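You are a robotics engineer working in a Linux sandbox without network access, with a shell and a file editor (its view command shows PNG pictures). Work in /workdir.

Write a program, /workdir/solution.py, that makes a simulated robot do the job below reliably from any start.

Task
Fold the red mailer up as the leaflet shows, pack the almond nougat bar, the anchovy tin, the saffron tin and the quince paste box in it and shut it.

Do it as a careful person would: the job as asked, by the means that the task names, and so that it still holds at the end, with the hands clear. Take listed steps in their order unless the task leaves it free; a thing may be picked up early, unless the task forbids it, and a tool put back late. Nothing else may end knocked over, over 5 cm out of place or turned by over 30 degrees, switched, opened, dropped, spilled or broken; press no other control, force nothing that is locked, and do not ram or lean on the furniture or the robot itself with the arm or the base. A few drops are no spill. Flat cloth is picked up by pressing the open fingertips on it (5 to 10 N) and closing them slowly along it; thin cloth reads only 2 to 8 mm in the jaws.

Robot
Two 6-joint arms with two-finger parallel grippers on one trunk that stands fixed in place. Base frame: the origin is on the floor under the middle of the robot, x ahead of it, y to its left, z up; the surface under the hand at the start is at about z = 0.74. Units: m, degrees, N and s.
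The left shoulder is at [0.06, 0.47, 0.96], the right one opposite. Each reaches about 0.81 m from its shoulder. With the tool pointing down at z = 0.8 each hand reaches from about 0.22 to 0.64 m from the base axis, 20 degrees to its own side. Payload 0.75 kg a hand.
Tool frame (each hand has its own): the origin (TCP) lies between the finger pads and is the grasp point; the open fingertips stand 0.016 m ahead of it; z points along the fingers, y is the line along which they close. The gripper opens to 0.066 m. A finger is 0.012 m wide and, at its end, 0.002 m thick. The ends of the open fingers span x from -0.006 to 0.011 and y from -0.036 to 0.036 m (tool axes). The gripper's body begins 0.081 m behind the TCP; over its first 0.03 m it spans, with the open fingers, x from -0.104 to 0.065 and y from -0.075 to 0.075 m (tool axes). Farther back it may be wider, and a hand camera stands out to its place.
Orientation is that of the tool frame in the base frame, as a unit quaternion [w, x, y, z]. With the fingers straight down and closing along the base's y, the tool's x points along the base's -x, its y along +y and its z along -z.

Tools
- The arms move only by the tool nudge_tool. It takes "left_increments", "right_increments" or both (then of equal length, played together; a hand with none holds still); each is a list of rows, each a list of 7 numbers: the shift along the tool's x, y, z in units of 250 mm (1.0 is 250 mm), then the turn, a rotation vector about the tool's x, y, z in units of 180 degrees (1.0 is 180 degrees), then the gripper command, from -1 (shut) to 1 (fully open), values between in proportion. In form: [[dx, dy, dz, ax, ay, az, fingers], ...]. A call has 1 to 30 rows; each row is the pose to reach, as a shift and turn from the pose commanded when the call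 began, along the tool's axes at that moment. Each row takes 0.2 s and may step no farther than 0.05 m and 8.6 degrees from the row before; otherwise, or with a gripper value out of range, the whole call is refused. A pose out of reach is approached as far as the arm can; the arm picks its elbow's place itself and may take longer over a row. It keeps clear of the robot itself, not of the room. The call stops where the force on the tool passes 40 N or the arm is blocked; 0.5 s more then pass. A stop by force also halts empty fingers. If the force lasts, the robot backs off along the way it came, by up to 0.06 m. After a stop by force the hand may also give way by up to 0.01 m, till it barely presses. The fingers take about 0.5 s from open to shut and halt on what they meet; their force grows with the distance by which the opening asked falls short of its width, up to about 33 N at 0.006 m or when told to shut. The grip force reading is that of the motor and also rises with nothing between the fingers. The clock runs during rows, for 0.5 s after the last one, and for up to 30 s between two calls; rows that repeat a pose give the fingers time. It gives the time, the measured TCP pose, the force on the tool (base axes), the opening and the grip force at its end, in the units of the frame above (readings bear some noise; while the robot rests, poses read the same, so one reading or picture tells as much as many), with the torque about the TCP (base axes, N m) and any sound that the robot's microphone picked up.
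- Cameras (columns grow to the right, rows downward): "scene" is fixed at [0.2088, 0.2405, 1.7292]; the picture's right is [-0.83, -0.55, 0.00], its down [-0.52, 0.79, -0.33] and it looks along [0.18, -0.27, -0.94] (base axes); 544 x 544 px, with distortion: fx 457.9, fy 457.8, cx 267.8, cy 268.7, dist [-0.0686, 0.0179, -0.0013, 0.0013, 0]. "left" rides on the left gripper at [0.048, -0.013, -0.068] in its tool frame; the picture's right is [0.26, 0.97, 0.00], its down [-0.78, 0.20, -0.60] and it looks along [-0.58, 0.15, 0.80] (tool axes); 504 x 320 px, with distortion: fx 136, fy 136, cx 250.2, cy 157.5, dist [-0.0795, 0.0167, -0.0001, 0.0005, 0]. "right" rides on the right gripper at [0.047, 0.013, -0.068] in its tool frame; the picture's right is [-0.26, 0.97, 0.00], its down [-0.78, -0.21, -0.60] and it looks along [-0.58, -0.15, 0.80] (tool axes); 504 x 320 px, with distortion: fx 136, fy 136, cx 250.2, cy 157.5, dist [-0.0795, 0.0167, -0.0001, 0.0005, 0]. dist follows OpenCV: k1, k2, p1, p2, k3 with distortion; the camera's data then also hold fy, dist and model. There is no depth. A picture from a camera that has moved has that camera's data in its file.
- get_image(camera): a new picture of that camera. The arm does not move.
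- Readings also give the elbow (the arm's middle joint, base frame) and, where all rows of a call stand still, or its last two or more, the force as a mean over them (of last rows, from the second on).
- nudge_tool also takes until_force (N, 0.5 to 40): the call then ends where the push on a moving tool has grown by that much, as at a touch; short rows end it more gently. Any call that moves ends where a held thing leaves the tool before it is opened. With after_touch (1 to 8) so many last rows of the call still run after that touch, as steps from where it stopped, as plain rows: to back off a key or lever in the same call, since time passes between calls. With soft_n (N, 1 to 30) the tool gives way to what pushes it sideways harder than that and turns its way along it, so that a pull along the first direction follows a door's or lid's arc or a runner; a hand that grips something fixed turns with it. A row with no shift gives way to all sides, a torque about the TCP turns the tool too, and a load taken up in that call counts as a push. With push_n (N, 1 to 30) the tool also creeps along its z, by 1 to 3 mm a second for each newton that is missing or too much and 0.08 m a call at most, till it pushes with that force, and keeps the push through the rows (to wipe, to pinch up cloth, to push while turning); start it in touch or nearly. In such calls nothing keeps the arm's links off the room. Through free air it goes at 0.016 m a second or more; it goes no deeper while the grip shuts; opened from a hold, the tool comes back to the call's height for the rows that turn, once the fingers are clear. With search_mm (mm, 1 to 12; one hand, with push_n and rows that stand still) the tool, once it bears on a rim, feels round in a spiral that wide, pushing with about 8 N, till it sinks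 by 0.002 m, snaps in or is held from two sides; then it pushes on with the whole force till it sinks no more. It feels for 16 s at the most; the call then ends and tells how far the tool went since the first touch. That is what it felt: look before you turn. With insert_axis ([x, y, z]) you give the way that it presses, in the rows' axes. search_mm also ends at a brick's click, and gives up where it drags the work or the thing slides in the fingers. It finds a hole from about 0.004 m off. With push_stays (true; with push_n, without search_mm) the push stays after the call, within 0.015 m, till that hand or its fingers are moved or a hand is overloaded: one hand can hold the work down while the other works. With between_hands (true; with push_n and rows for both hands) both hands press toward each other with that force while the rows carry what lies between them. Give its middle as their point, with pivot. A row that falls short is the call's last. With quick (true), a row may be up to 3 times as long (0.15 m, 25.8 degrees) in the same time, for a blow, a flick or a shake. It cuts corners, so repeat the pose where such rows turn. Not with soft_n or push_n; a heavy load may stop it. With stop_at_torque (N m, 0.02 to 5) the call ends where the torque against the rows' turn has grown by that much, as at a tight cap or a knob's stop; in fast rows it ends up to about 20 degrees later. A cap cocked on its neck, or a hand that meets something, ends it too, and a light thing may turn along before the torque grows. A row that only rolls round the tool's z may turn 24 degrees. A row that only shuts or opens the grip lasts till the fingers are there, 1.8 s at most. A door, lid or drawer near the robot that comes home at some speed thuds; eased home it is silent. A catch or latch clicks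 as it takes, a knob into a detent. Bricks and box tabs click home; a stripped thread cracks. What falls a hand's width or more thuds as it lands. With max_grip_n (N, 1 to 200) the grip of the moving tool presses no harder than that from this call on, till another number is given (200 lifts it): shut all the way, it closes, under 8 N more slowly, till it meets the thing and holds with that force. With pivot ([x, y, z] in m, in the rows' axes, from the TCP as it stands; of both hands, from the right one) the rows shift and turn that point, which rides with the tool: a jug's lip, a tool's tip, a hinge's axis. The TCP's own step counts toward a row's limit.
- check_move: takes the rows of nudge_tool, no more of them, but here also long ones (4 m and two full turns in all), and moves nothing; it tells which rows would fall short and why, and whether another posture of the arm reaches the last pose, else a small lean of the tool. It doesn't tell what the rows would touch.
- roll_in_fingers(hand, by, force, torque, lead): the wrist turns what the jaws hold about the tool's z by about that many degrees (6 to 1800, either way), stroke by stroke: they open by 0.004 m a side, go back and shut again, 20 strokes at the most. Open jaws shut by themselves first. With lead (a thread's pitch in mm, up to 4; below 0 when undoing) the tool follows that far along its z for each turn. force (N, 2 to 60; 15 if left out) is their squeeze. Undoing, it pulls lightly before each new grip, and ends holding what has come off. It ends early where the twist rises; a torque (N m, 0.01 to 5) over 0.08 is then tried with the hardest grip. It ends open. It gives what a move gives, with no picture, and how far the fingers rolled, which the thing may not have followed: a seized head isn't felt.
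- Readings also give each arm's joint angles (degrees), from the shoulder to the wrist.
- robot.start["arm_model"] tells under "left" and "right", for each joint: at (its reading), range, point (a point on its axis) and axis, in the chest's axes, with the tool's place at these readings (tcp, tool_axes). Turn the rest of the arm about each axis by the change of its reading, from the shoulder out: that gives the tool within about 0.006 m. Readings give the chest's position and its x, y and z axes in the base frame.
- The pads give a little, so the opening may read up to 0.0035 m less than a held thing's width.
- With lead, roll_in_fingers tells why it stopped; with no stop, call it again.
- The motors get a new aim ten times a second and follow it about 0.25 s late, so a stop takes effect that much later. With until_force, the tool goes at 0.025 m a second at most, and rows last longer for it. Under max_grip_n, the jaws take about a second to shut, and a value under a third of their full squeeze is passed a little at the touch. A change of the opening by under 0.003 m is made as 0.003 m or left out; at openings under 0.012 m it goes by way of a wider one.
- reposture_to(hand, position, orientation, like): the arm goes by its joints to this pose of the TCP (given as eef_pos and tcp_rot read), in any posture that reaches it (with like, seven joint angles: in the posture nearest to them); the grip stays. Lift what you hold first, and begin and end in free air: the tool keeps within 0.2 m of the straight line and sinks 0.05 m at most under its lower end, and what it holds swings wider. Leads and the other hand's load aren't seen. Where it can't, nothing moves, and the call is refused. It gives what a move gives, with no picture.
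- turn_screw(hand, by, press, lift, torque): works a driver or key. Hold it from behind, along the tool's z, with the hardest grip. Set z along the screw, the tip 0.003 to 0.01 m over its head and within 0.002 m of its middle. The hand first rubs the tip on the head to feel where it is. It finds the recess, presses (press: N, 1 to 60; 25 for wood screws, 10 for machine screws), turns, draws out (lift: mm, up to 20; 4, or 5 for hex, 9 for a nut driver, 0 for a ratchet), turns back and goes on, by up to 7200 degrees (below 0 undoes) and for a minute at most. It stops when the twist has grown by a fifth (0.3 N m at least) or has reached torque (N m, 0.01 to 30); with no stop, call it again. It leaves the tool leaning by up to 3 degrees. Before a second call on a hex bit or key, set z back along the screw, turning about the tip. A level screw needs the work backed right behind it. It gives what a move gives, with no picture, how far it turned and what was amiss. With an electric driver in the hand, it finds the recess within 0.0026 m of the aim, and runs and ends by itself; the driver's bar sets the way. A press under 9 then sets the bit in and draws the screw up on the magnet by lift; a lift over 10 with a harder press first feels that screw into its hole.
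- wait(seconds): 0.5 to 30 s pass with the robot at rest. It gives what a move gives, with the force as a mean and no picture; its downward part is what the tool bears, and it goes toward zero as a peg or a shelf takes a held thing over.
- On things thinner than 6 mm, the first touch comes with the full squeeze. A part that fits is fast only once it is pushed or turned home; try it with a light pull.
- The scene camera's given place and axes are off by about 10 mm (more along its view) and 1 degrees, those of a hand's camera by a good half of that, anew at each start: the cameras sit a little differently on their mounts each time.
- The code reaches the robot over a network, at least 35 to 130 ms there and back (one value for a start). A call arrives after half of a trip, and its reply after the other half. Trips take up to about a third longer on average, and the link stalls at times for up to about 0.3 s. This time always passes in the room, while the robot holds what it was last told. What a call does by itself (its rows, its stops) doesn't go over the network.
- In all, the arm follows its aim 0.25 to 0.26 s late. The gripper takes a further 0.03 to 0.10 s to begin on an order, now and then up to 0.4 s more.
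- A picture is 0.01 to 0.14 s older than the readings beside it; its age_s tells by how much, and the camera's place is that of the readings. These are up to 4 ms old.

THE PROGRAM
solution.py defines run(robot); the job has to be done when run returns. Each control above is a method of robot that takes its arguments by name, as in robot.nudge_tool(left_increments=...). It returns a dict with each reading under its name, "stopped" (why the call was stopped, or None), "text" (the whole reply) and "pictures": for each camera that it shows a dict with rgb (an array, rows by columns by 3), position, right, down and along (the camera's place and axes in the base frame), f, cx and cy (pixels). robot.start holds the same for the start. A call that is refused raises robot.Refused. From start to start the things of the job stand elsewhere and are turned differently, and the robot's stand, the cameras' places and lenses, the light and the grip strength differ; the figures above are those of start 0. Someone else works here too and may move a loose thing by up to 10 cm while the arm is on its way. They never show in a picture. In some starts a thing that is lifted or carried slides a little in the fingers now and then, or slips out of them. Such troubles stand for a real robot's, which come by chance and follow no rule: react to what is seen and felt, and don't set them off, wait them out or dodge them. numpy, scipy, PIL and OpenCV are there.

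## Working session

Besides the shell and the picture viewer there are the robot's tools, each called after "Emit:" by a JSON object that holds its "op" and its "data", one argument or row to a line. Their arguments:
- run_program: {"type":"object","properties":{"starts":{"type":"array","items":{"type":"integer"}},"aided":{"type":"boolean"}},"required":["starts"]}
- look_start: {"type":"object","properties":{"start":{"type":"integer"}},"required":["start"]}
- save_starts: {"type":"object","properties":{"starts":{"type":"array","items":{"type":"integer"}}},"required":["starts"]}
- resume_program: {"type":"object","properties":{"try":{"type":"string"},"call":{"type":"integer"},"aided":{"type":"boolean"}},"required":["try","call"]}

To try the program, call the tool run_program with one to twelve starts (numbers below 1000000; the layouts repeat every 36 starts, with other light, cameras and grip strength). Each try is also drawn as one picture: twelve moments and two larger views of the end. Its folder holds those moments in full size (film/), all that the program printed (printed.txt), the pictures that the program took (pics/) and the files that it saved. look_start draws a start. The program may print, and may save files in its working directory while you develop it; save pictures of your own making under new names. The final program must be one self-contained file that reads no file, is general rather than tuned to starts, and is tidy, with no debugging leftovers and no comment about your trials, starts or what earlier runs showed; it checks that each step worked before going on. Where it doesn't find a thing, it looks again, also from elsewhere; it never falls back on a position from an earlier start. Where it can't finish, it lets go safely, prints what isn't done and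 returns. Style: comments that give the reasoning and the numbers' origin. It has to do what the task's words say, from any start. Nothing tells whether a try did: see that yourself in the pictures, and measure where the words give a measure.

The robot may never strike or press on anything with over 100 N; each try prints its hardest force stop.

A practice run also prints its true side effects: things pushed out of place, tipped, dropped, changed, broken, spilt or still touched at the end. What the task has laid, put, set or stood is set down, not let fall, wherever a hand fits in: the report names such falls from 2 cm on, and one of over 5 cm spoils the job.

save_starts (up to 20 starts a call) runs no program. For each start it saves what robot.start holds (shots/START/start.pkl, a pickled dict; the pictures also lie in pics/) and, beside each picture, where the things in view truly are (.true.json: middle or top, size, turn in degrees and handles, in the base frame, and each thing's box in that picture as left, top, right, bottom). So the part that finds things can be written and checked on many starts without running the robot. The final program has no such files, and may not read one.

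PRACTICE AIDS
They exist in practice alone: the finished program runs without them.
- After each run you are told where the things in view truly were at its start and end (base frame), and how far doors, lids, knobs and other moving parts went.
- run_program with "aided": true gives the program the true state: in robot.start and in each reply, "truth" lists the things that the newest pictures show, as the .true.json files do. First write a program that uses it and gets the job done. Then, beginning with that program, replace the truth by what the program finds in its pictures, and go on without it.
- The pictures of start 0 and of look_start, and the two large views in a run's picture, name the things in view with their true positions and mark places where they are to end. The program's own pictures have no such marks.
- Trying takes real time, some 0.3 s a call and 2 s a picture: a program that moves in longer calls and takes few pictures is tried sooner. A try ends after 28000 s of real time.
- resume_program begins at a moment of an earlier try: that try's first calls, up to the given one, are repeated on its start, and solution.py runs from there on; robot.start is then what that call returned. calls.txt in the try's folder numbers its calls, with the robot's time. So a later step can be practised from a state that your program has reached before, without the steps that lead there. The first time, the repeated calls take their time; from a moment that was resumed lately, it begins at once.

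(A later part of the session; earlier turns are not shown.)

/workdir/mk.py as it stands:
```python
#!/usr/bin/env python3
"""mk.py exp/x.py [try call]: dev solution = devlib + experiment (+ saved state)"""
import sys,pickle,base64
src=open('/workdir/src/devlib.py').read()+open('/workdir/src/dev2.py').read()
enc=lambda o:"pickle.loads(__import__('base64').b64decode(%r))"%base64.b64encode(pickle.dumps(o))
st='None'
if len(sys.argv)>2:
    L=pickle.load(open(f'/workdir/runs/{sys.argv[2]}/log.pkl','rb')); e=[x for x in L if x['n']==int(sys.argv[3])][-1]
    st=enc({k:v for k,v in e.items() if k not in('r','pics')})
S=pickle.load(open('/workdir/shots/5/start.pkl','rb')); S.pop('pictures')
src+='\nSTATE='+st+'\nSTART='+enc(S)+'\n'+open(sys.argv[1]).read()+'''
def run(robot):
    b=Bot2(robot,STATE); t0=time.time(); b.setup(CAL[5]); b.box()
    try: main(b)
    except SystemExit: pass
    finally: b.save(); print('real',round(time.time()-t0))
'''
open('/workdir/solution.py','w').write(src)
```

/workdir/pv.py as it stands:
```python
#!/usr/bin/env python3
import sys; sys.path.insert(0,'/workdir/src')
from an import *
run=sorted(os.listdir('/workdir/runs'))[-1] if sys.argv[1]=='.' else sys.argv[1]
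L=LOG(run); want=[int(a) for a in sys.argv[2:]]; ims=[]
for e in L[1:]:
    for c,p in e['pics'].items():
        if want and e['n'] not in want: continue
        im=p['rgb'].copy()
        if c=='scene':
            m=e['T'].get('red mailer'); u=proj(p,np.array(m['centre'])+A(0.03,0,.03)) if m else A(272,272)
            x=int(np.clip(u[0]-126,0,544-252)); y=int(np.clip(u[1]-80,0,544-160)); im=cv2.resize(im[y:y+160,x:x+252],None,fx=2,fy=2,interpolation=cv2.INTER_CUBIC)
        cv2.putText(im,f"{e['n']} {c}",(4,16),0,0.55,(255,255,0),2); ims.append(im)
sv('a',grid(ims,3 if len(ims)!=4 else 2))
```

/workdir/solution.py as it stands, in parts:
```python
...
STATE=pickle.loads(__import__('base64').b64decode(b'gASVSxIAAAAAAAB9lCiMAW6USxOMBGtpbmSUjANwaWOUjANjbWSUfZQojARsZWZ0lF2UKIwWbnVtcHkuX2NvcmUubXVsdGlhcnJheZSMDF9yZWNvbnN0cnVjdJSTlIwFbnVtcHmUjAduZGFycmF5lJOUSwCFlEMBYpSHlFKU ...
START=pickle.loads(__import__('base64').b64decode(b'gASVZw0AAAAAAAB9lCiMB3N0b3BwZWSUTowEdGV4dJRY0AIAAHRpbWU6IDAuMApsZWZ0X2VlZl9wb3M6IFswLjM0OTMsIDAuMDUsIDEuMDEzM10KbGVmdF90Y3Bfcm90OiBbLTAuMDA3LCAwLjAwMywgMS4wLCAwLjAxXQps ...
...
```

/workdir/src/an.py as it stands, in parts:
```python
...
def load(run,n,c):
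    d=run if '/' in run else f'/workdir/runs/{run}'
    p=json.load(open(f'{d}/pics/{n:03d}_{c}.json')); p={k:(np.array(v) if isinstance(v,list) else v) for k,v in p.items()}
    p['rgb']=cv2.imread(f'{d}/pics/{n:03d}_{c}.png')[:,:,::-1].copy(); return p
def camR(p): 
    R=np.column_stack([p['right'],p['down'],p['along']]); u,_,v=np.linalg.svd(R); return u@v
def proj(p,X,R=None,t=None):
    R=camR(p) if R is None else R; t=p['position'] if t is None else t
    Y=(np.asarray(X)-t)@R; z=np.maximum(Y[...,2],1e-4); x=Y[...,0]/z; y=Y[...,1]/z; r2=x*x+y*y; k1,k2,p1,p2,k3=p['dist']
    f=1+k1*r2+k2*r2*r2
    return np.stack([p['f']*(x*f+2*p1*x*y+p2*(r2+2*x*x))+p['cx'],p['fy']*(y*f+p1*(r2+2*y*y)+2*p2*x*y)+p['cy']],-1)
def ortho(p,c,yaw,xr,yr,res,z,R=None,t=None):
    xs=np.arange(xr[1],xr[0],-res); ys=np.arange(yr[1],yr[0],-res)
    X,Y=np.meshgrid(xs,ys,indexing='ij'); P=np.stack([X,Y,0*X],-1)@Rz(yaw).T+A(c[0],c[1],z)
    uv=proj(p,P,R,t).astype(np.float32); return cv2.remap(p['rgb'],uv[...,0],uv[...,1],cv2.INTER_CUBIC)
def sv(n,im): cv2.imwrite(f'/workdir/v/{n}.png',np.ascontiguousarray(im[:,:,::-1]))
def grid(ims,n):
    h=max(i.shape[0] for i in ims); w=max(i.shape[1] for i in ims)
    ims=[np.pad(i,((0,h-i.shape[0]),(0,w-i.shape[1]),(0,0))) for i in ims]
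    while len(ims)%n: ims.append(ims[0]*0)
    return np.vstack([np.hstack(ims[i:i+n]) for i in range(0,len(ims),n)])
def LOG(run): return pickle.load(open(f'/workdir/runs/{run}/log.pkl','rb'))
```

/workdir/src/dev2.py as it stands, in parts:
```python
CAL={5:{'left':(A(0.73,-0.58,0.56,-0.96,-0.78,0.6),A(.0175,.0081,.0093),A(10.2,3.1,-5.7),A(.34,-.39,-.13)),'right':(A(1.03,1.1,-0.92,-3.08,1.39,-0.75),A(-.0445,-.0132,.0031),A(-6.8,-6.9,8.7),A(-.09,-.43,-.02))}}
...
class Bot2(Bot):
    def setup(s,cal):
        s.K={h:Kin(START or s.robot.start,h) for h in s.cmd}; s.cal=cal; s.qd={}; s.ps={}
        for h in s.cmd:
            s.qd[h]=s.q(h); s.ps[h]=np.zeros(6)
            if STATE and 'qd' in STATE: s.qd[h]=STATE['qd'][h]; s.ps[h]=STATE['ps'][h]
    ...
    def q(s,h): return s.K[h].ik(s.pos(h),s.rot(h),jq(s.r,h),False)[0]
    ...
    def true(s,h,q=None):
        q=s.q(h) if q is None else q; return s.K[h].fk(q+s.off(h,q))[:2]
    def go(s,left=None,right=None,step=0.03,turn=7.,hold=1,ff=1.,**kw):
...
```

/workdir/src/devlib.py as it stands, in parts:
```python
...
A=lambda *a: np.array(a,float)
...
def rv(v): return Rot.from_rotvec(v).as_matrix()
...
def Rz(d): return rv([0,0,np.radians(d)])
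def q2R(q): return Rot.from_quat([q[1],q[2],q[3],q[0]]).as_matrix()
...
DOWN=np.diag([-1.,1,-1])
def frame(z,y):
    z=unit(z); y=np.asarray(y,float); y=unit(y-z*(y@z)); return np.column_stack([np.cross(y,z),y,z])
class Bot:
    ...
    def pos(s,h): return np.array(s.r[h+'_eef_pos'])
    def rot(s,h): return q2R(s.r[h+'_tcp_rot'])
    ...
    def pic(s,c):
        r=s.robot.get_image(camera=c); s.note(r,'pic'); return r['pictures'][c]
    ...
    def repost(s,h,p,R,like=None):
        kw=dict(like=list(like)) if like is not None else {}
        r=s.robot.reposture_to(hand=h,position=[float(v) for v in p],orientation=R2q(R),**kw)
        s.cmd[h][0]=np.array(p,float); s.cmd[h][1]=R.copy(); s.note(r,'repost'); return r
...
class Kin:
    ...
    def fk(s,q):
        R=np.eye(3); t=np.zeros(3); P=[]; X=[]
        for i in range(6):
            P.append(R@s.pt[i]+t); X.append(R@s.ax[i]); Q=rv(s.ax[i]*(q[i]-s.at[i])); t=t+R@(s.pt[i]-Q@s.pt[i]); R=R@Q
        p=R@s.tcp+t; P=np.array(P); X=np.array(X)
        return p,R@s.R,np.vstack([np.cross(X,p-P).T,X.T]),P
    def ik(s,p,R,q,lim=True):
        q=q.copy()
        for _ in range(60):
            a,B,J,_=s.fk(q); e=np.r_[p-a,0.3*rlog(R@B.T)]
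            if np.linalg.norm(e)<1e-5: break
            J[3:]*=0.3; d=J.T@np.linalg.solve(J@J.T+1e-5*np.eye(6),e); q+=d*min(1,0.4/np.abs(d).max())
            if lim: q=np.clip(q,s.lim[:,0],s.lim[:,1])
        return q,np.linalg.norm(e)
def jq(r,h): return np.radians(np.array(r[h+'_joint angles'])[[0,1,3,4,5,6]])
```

Emit:
{"op": "resume_program", "data": {
  "try": "009_start5",
  "call": 19,
  "aided": true
}}

```text
start 5: the program ran to its end; ended at 46 s after 16 calls; force stops 0; side effects: parcel is still touched; picture: runs/010_start5/film.png
truly, at the start (base frame, m): red mailer middle [0.344, 0.061, 0.741], turned -80.0 degrees; almond nougat bar middle [0.395, -0.266, 0.752], turned 75.0 degrees; red mailer inside top [0.348, 0.061, 0.743], turned -80.0 degrees; anchovy tin middle [0.47, -0.287, 0.752], turned 75.0 degrees; saffron tin middle [0.555, -0.354, 0.752], turned 165.0 degrees; quince paste box middle [0.577, -0.273, 0.752], turned 165.0 degrees; red mailer back wall middle [0.431, 0.075, 0.741], turned to -0.0 degrees (shut 90.0, open 0.0); red mailer front wall middle [0.258, 0.046, 0.741], turned to 0.0 degrees (shut 90.0, open 0.0); red mailer right outer wall middle [0.365, -0.065, 0.741], turned to -0.0 degrees (shut 90.0, open 0.0); red mailer right back ear middle [0.45, -0.044, 0.741], turned to 0.0 degrees (shut 90.0, open 0.0); red mailer right front ear middle [0.279, -0.073, 0.741], turned to -0.0 degrees (shut 90.0, open 0.0); red mailer left outer wall middle [0.323, 0.186, 0.741], turned to -0.0 degrees (shut 90.0, open 0.0); black treats tray middle [0.489, -0.292, 0.746], turned 75.0 degrees; red mailer right wall top middle [0.371, -0.097, 0.741], turned to 0.0 degrees (shut 90.0, open 0.0); red mailer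 left back ear middle [0.41, 0.194, 0.741], turned to 0.0 degrees (shut 90.0, open 0.0); red mailer left front ear middle [0.239, 0.166, 0.741], turned to -0.0 degrees (shut 90.0, open 0.0)
truly, at the end (base frame, m): red mailer middle [0.349, 0.063, 0.741], turned -82.0 degrees; almond nougat bar middle [0.395, -0.266, 0.752], turned 75.0 degrees; red mailer inside top [0.353, 0.064, 0.743], turned -82.0 degrees; anchovy tin middle [0.47, -0.287, 0.752], turned 75.0 degrees; saffron tin middle [0.555, -0.354, 0.752], turned 165.0 degrees; quince paste box middle [0.577, -0.273, 0.752], turned 165.0 degrees; red mailer left back ear middle [0.421, 0.175, 0.767], turned to 77.8 degrees (shut 90.0, open 0.0); red mailer back wall middle [0.436, 0.075, 0.741], turned to -0.0 degrees (shut 90.0, open 0.0); red mailer front wall middle [0.262, 0.051, 0.742], turned to 0.0 degrees (shut 90.0, open 0.0); red mailer right outer wall middle [0.366, -0.063, 0.742], turned to 0.0 degrees (shut 90.0, open 0.0); red mailer left outer wall middle [0.332, 0.19, 0.742], turned to 0.0 degrees (shut 90.0, open 0.0); red mailer left lid wing middle [0.508, 0.195, 0.742], turned to 0.0 degrees (shut 90.0, open 0.0); red mailer left wall top middle [0.327, 0.222, 0.742], turned to 0.0 degrees (shut 90.0, open 0.0); red mailer right back ear middle [0.451, -0.045, 0.742], turned to 0.0 degrees (shut 90.0, open 0.0); red mailer right front ear middle [0.28, -0.068, 0.742], turned to 0.0 degrees (shut 90.0, open 0.0); red mailer right wall top middle [0.371, -0.095, 0.742], turned to -0.0 degrees (shut 90.0, open 0.0)
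truly, parts that move: red mailer back wall turns from 90 (shut) to 0 (open) degrees: -0 at the start, -0 to -0 on the way, -0 at the end; red mailer front wall turns from 90 (shut) to 0 (open) degrees: 0 at the start, 0 to 0 on the way, 0 at the end; red mailer right outer wall turns from 90 (shut) to 0 (open) degrees: -0 at the start, -0 to -0 on the way, 0 at the end; red mailer right back ear turns from 90 (shut) to 0 (open) degrees: 0 at the start, 0 to 0 on the way, 0 at the end; red mailer right front ear turns from 90 (shut) to 0 (open) degrees: -0 at the start, -0 to -0 on the way, 0 at the end; red mailer left outer wall turns from 90 (shut) to 0 (open) degrees: -0 at the start, -0 to -0 on the way, 0 at the end; red mailer right wall top turns from 90 (shut) to 0 (open) degrees: 0 at the start, 0 to 0 on the way, -0 at the end; red mailer left back ear turns from 90 (shut) to 0 (open) degrees: 0 at the start, 0 to 149.9 on the way, 77.8 at the end
21 t 24.6 box [0.349, 0.063, 0.741] -82.0 0 {'left back ear': 61.5}
22 90 l tip [84.6 97.9 42. ] err [-0.4  0.9 -1.5] dq [-0.2  0.2 -0.1  0.5  0.4 -0.8] F [-9. 10.  2.]
23 t 26.3 box [0.349, 0.063, 0.741] -82.0 0 {'left back ear': 89.7}
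25 t 27.9 box [0.349, 0.063, 0.741] -82.0 0 {'left back ear': 55.3}
26 120 l tip [84.8 77.5 38. ] err [-0.2  0.7 -1.1] dq [-0.2  0.2 -0.1  0.2  0.3 -0.2] F [-9.  9.  3.]
27 t 30.3 box [0.349, 0.063, 0.741] -82.0 0 {'left back ear': 120.3}
29 t 32.2 box [0.349, 0.063, 0.741] -82.0 0 {'left back ear': 61.1}
30 150 l tip [85.2 61.4 25. ] err [ 0.2  0.1 -0.2] dq [-0.2  0.1 -0.2  0.4  0.3 -0. ] F [-7. 10.  4.]
31 t 35.2 box [0.349, 0.063, 0.741] -82.0 0 {'left back ear': 149.9}
33 t 37.3 box [0.349, 0.063, 0.741] -82.0 0 {'left back ear': 77.8}
35 t 46.1 box [0.349, 0.063, 0.741] -82.0 0 {'left back ear': 77.8}
real 185
```

```bash
cd /workdir
pip list 2>/dev/null | tr -s ' ' | tr '\n' ';'; which gcc cc g++
cat > exp/e7.py <<'E'
def main(b):
    p=b.robot.start['pictures']['right']; Rt=b.rot('right'); cp=Rt.T@(p['position']-b.pos('right')); cR=Rt.T@np.column_stack([p['right'],p['down'],p['along']])
    u,_,v=np.linalg.svd(cR); cR=u@v
    b.repost('right',A(.35,-.3,1.0),DOWN); b.qd['right']=b.K['right'].ik(A(.35,-.3,1.0),DOWN,b.q('right'))[0]
    R=frame([0,1,-0.25],[1,0,0]); 
    if R[2,0]<0: R=frame([0,1,-0.25],[-1,0,0])
    b.go(right=(A(.36,-.10,.93),R,1),left=(A(.36,.10,.86),DOWN,1),step=.04,turn=7.5)
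    for a in (0,45,90,135,-45,-90):
        b.go(left=(A(.36,.08,.86),Rz(a)@DOWN,1),turn=7.5); b.pic('right')
    b.pic('scene')
E
python3 mk.py exp/e7.py
python3 - <<'E'
import sys; sys.path.insert(0,'/workdir/src')
from an import *
ims=[]
for s in range(36):
    p=load(f'/workdir/shots/{s}',0,'scene'); im=ortho(p,[0,0],0,(0.05,.95),(-.62,.62),0.004,.74).copy()
    for sy in (-.47,.47): cv2.circle(im,(int((.62-sy)/.004),int((.95-.06)/.004)),int(.59/.004),(0,255,0),1)
    cv2.putText(im,str(s),(2,16),0,.6,(255,255,0),2); ims.append(im)
sv('b',grid(ims,6))
E
```

```text
which: no gcc in (/usr/local/sbin:/usr/local/bin:/usr/sbin:/usr/bin:/sbin:/bin)
which: no cc in (/usr/local/sbin:/usr/local/bin:/usr/sbin:/usr/bin:/sbin:/bin)
which: no g++ in (/usr/local/sbin:/usr/local/bin:/usr/sbin:/usr/bin:/sbin:/bin)
```

Emit:
{"op": "run_program", "data": {
  "starts": [5],
  "aided": true
}}

```text
start 5: the program ran to its end; ended at 11 s after 8 calls; force stops 0; side effects: none; picture: runs/011_start5/film.png
truly, at the start (base frame, m): red mailer middle [0.344, 0.061, 0.741], turned -80.0 degrees; almond nougat bar middle [0.395, -0.266, 0.752], turned 75.0 degrees; red mailer inside top [0.348, 0.061, 0.743], turned -80.0 degrees; anchovy tin middle [0.47, -0.287, 0.752], turned 75.0 degrees; saffron tin middle [0.555, -0.354, 0.752], turned 165.0 degrees; quince paste box middle [0.577, -0.273, 0.752], turned 165.0 degrees; red mailer back wall middle [0.431, 0.075, 0.741], turned to -0.0 degrees (shut 90.0, open 0.0); red mailer front wall middle [0.258, 0.046, 0.741], turned to 0.0 degrees (shut 90.0, open 0.0); red mailer right outer wall middle [0.365, -0.065, 0.741], turned to -0.0 degrees (shut 90.0, open 0.0); red mailer right back ear middle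 [0.45, -0.044, 0.741], turned to 0.0 degrees (shut 90.0, open 0.0); red mailer right front ear middle [0.279, -0.073, 0.741], turned to -0.0 degrees (shut 90.0, open 0.0); red mailer left outer wall middle [0.323, 0.186, 0.741], turned to -0.0 degrees (shut 90.0, open 0.0); black treats tray middle [0.489, -0.292, 0.746], turned 75.0 degrees; red mailer right wall top middle [0.371, -0.097, 0.741], turned to 0.0 degrees (shut 90.0, open 0.0); red mailer left back ear middle [0.41, 0.194, 0.741], turned to 0.0 degrees (shut 90.0, open 0.0); red mailer left front ear middle [0.239, 0.166, 0.741], turned to -0.0 degrees (shut 90.0, open 0.0)
truly, at the end (base frame, m): red mailer middle [0.344, 0.061, 0.741], turned -80.0 degrees; almond nougat bar middle [0.395, -0.266, 0.752], turned 75.0 degrees; red mailer inside top [0.348, 0.061, 0.743], turned -80.0 degrees; anchovy tin middle [0.47, -0.287, 0.752], turned 75.0 degrees; saffron tin middle [0.555, -0.354, 0.752], turned 165.0 degrees; quince paste box middle [0.577, -0.273, 0.752], turned 165.0 degrees; red mailer back wall middle [0.431, 0.075, 0.741], turned to -0.0 degrees (shut 90.0, open 0.0); red mailer front wall middle [0.258, 0.046, 0.741], turned to 0.0 degrees (shut 90.0, open 0.0); red mailer left outer wall middle [0.323, 0.186, 0.741], turned to -0.0 degrees (shut 90.0, open 0.0); red mailer left back ear middle [0.41, 0.194, 0.741], turned to 0.0 degrees (shut 90.0, open 0.0); red mailer right wall top middle [0.371, -0.097, 0.741], turned to 0.0 degrees (shut 90.0, open 0.0); red mailer right inner wall middle [0.376, -0.128, 0.741], turned to 0.0 degrees (shut 90.0, open 0.0); red mailer right outer wall middle [0.365, -0.065, 0.741], turned to -0.0 degrees (shut 90.0, open 0.0); red mailer left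 wall top middle [0.318, 0.218, 0.741], turned to 0.0 degrees (shut 90.0, open 0.0); red mailer right back ear middle [0.45, -0.044, 0.741], turned to 0.0 degrees (shut 90.0, open 0.0); red mailer left front ear middle [0.239, 0.166, 0.741], turned to -0.0 degrees (shut 90.0, open 0.0)
truly, parts that move: red mailer back wall turns from 90 (shut) to 0 (open) degrees: -0 at the start, -0 to -0 on the way, -0 at the end; red mailer front wall turns from 90 (shut) to 0 (open) degrees: 0 at the start, 0 to 0 on the way, 0 at the end; red mailer right outer wall turns from 90 (shut) to 0 (open) degrees: -0 at the start, -0 to -0 on the way, -0 at the end; red mailer right back ear turns from 90 (shut) to 0 (open) degrees: 0 at the start, 0 to 0 on the way, 0 at the end; red mailer right front ear turns from 90 (shut) to 0 (open) degrees: -0 at the start, -0 to -0 on the way, -0 at the end; red mailer left outer wall turns from 90 (shut) to 0 (open) degrees: -0 at the start, -0 to -0 on the way, -0 at the end; red mailer right wall top turns from 90 (shut) to 0 (open) degrees: 0 at the start, 0 to 0 on the way, 0 at the end; red mailer left back ear turns from 90 (shut) to 0 (open) degrees: 0 at the start, 0 to 0 on the way, 0 at the end
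UNREACH left [ 52.  34.  79.   1.  68. 180.]
real 46
```

```bash
cd /workdir; python3 pv.py .
```

```text
(no output)
```

View /workdir/v/a.png

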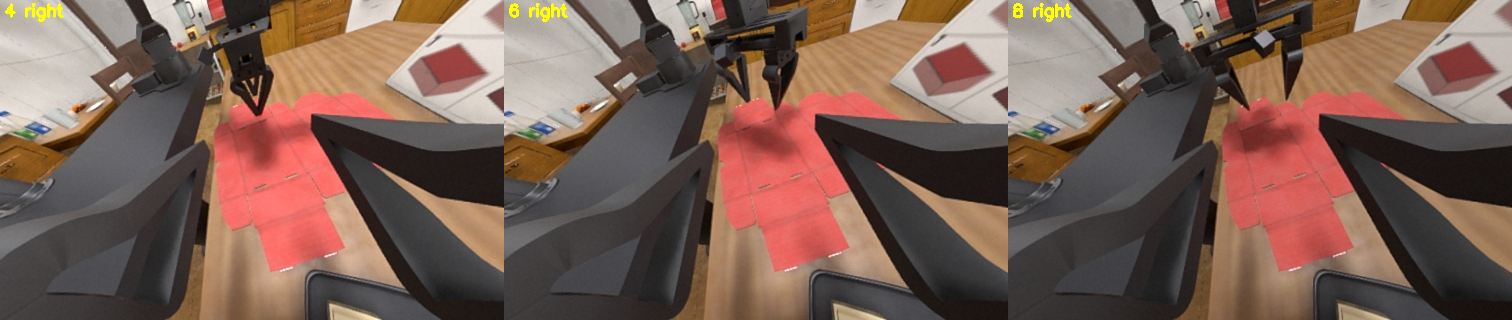

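View /workdir/v/b.png

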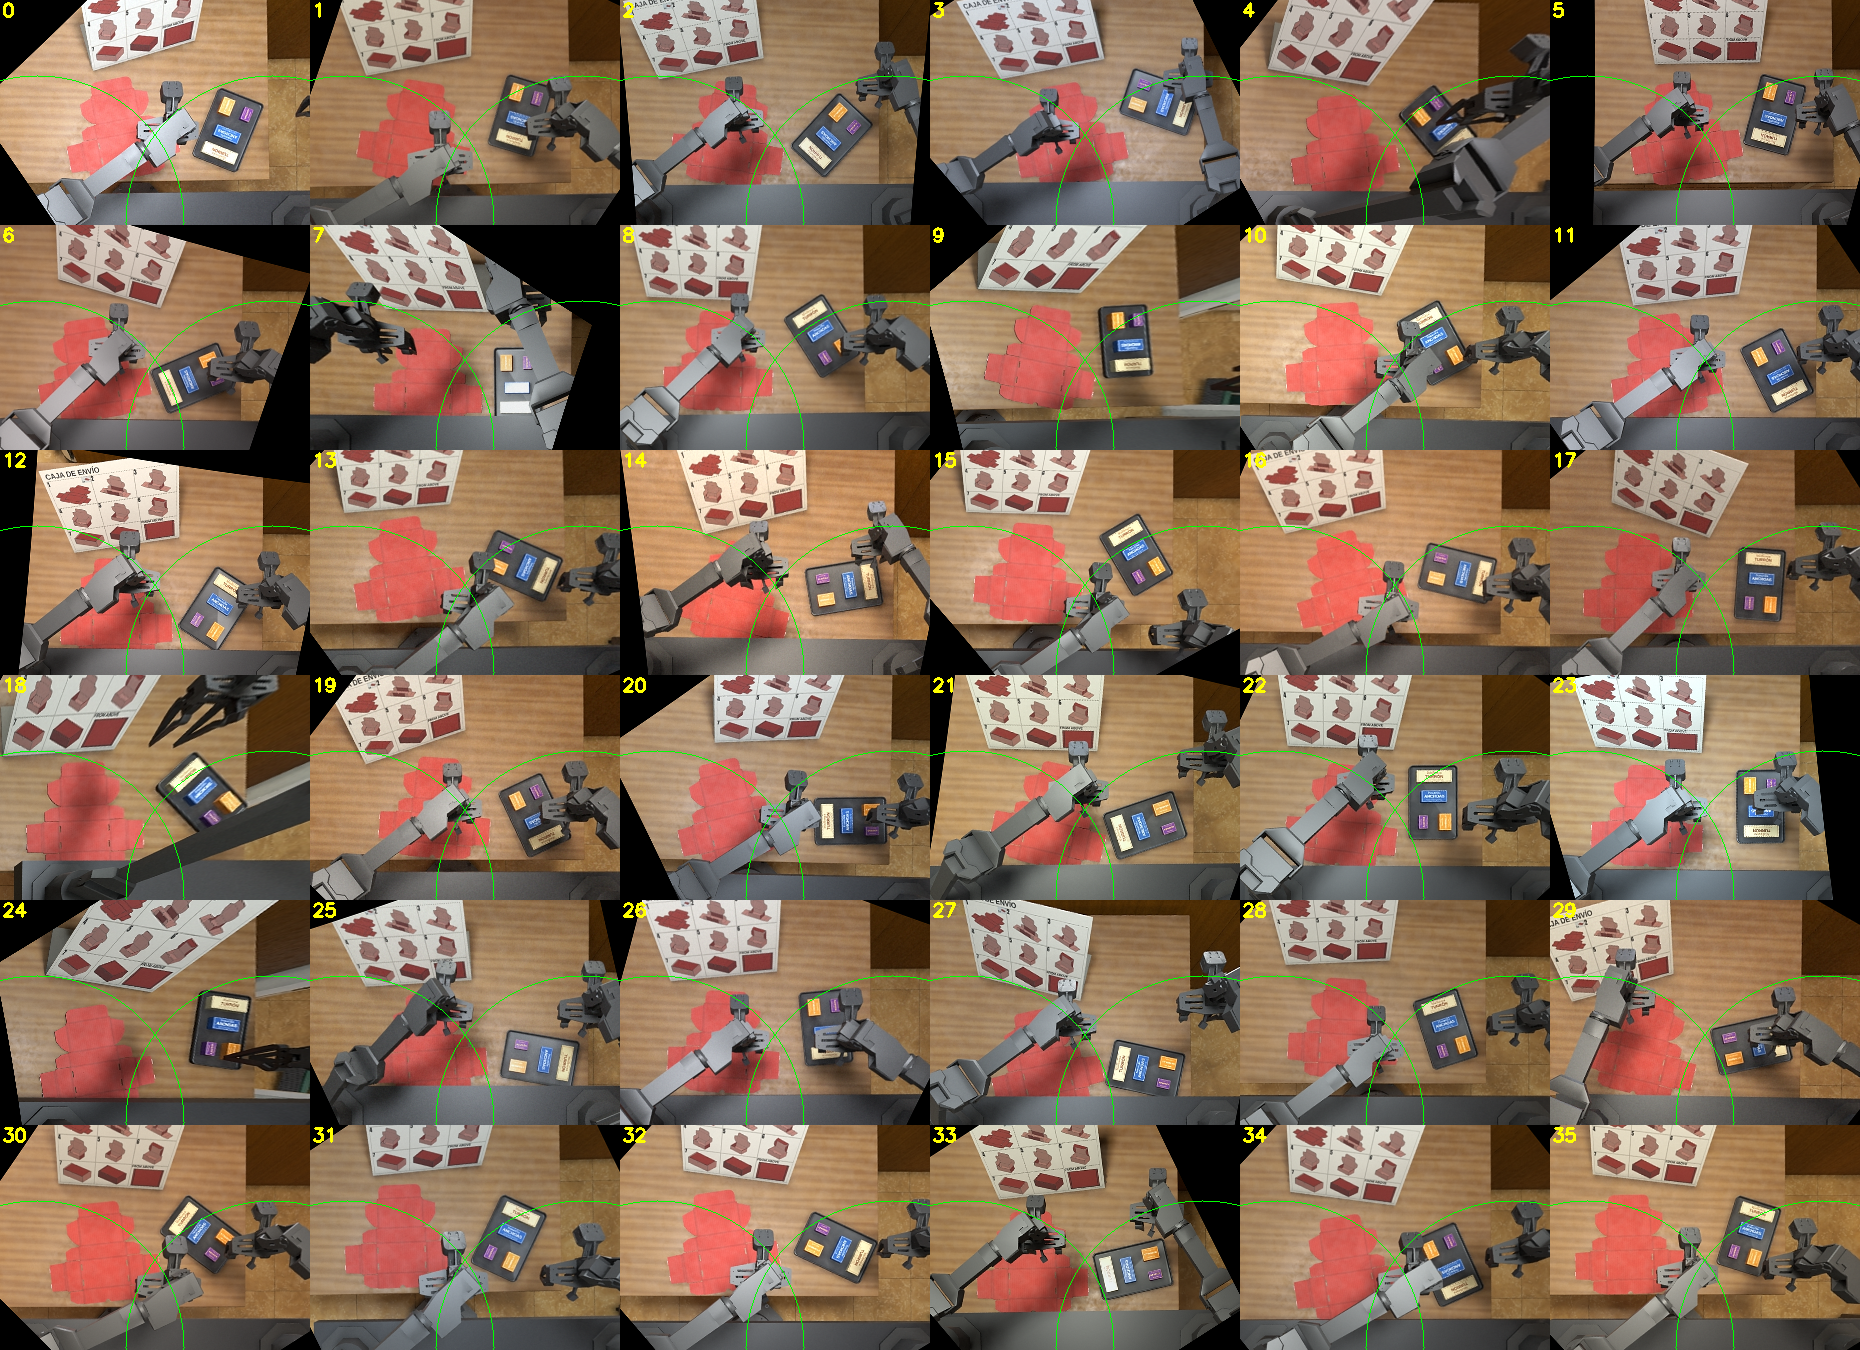

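```bash
cd /workdir; cat >> src/an.py <<'E'
exec(open('/workdir/src/dev2.py').read())
S5=pickle.load(open('/workdir/shots/5/start.pkl','rb')); STATE=None; START=S5
class Fake:
    start=S5
B=Bot2(Fake); B.setup(CAL[5])
def truepose(r,h): B.r=r; return B.true(h)
def truecam(r,h,p):
    B.r=r; pt,Rt=B.pos(h),B.rot(h); p1,R1=B.true(h); c=B.cal[h]
    return R1@rv(np.radians(c[3]))@Rt.T@camR(p),p1+R1@(Rt.T@(p['position']-pt)+c[2]*1e-3)
E
python3 - <<'E'
import sys; sys.path.insert(0,'/workdir/src')
from an import *
L=LOG('011_start5'); ims=[]
for n,ax,offs in ((4,0,-.04),(8,1,0)):
    e=L[n]; r=L[n-1]['r']; p=e['pics']['right']; R,t=truecam(r,'right',p); pl,Rl=truepose(r,'left')
    res=.0003; a=np.arange(-.12,.12,res); z=np.arange(-.17,.03,res); Z,U=np.meshgrid(z,a,indexing='ij')
    X=np.zeros(Z.shape+(3,)); X[...,2]=Z; X[...,ax]=U; X[...,1-ax]=offs
    uv=proj(p,pl+X@Rl.T,R,t).astype(np.float32); im=cv2.remap(((p['rgb']/255.)**.6*255).astype(np.uint8),uv[...,0],uv[...,1],cv2.INTER_CUBIC)
    for v in np.arange(-.12,.121,.02):
        c=int((v+.12)/res); cv2.line(im,(c,0),(c,999),(0,255,0),1); cv2.putText(im,'%d'%round(v*1e3),(c+2,660),0,.4,(255,255,0),1)
    for v in np.arange(-.164,.03,.02):
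        c=int((v+.17)/res); cv2.line(im,(0,c),(999,c),(0,255,0),1); cv2.putText(im,'%d'%round(16-v*1e3),(2,c-2),0,.4,(255,255,0),1)
    ims.append(im); print(Rl.T@(t-pl))
sv('a',grid(ims,2))
E
```

```text
[-0.0023 -0.2269 -0.1155]
[ 0.2265 -0.0038 -0.114 ]
```

View /workdir/v/a.png

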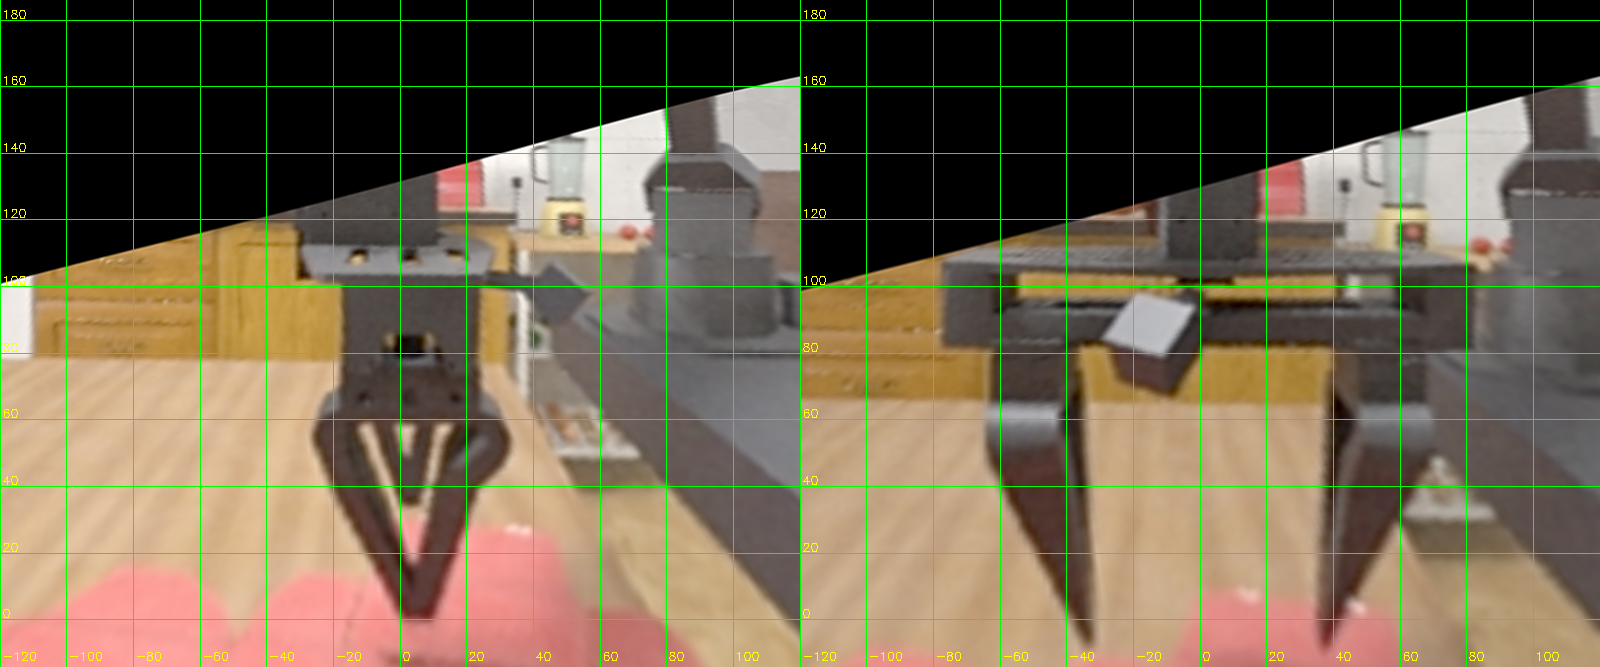

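```bash
cd /workdir
python3 - <<'E'
import sys; sys.path.insert(0,'/workdir/src')
from an import *
for h,runs in (('left',('004_start5','005_start5','007_start5','008_start5','009_start5','010_start5')),('right',('005_start5','007_start5'))):
  K=B.K[h]; D=[]
  for run in runs:
    for e in LOG(run)[1:]:
        if e['kind']!='move': continue
        r=e['r']
        if r['stopped']: break
        q=jq(r,h); qm,_=K.ik(np.array(r[h+'_eef_pos']),q2R(r[h+'_tcp_rot']),q); qc,_=K.ik(*e['cmd'][h][:2],q); p,R,J,P=K.fk(qm)
        if np.abs(qc-qm).max()<.08: D.append((qc-qm,J,np.array(r[h+'_wrist_force']),np.array(r[h+'_wrist_torque'])))
  dq=np.array([d[0] for d in D])
  for name,f in (('full',lambda J,t:np.linalg.solve(J.T,t)[:3]),('pos',lambda J,t:np.linalg.pinv(J[:3].T)@t),('3',lambda J,t:np.linalg.solve(J[:3,:3].T,t[:3]))):
    Am=np.vstack([np.column_stack([f(J,np.eye(6)[i]*-d[i]) for i in range(6)]+[f(J,np.eye(6)[i]) for i in range(3)]) for d,J,F,T in D]); y=np.concatenate([d[2] for d in D])
    x=np.linalg.lstsq(Am,y,rcond=1e-9)[0]; print(h,len(D),name,x.round(1),np.std(Am@x-y).round(2))
E
```

```text
left 69 full [ 55.3 177.  109.6 -28.6 -99.4  32.7  -0.2  -0.6  -0.6] 2.58
left 69 pos [    35.     154.     341.2   -164.7    240.2 212668.3      0.2     -0.6     -1.5] 3.36
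left 69 3 [ 62.1 155.4 172.4  -0.    0.    0.    0.   -0.7  -0.6] 3.4
right 14 full [ 206.9    3.3   -5.8 -107.7  -12.    81.5    0.3   -3.9   -1.3] 4.4
right 14 pos [    -68.9     -70.5     109.2    -105.      152.5 1431529.5      -0.       -3.6       0.1] 3.82
right 14 3 [ 64.8  10.7 -49.5   0.   -0.   -0.    0.4  -2.3  -0. ] 4.3
```

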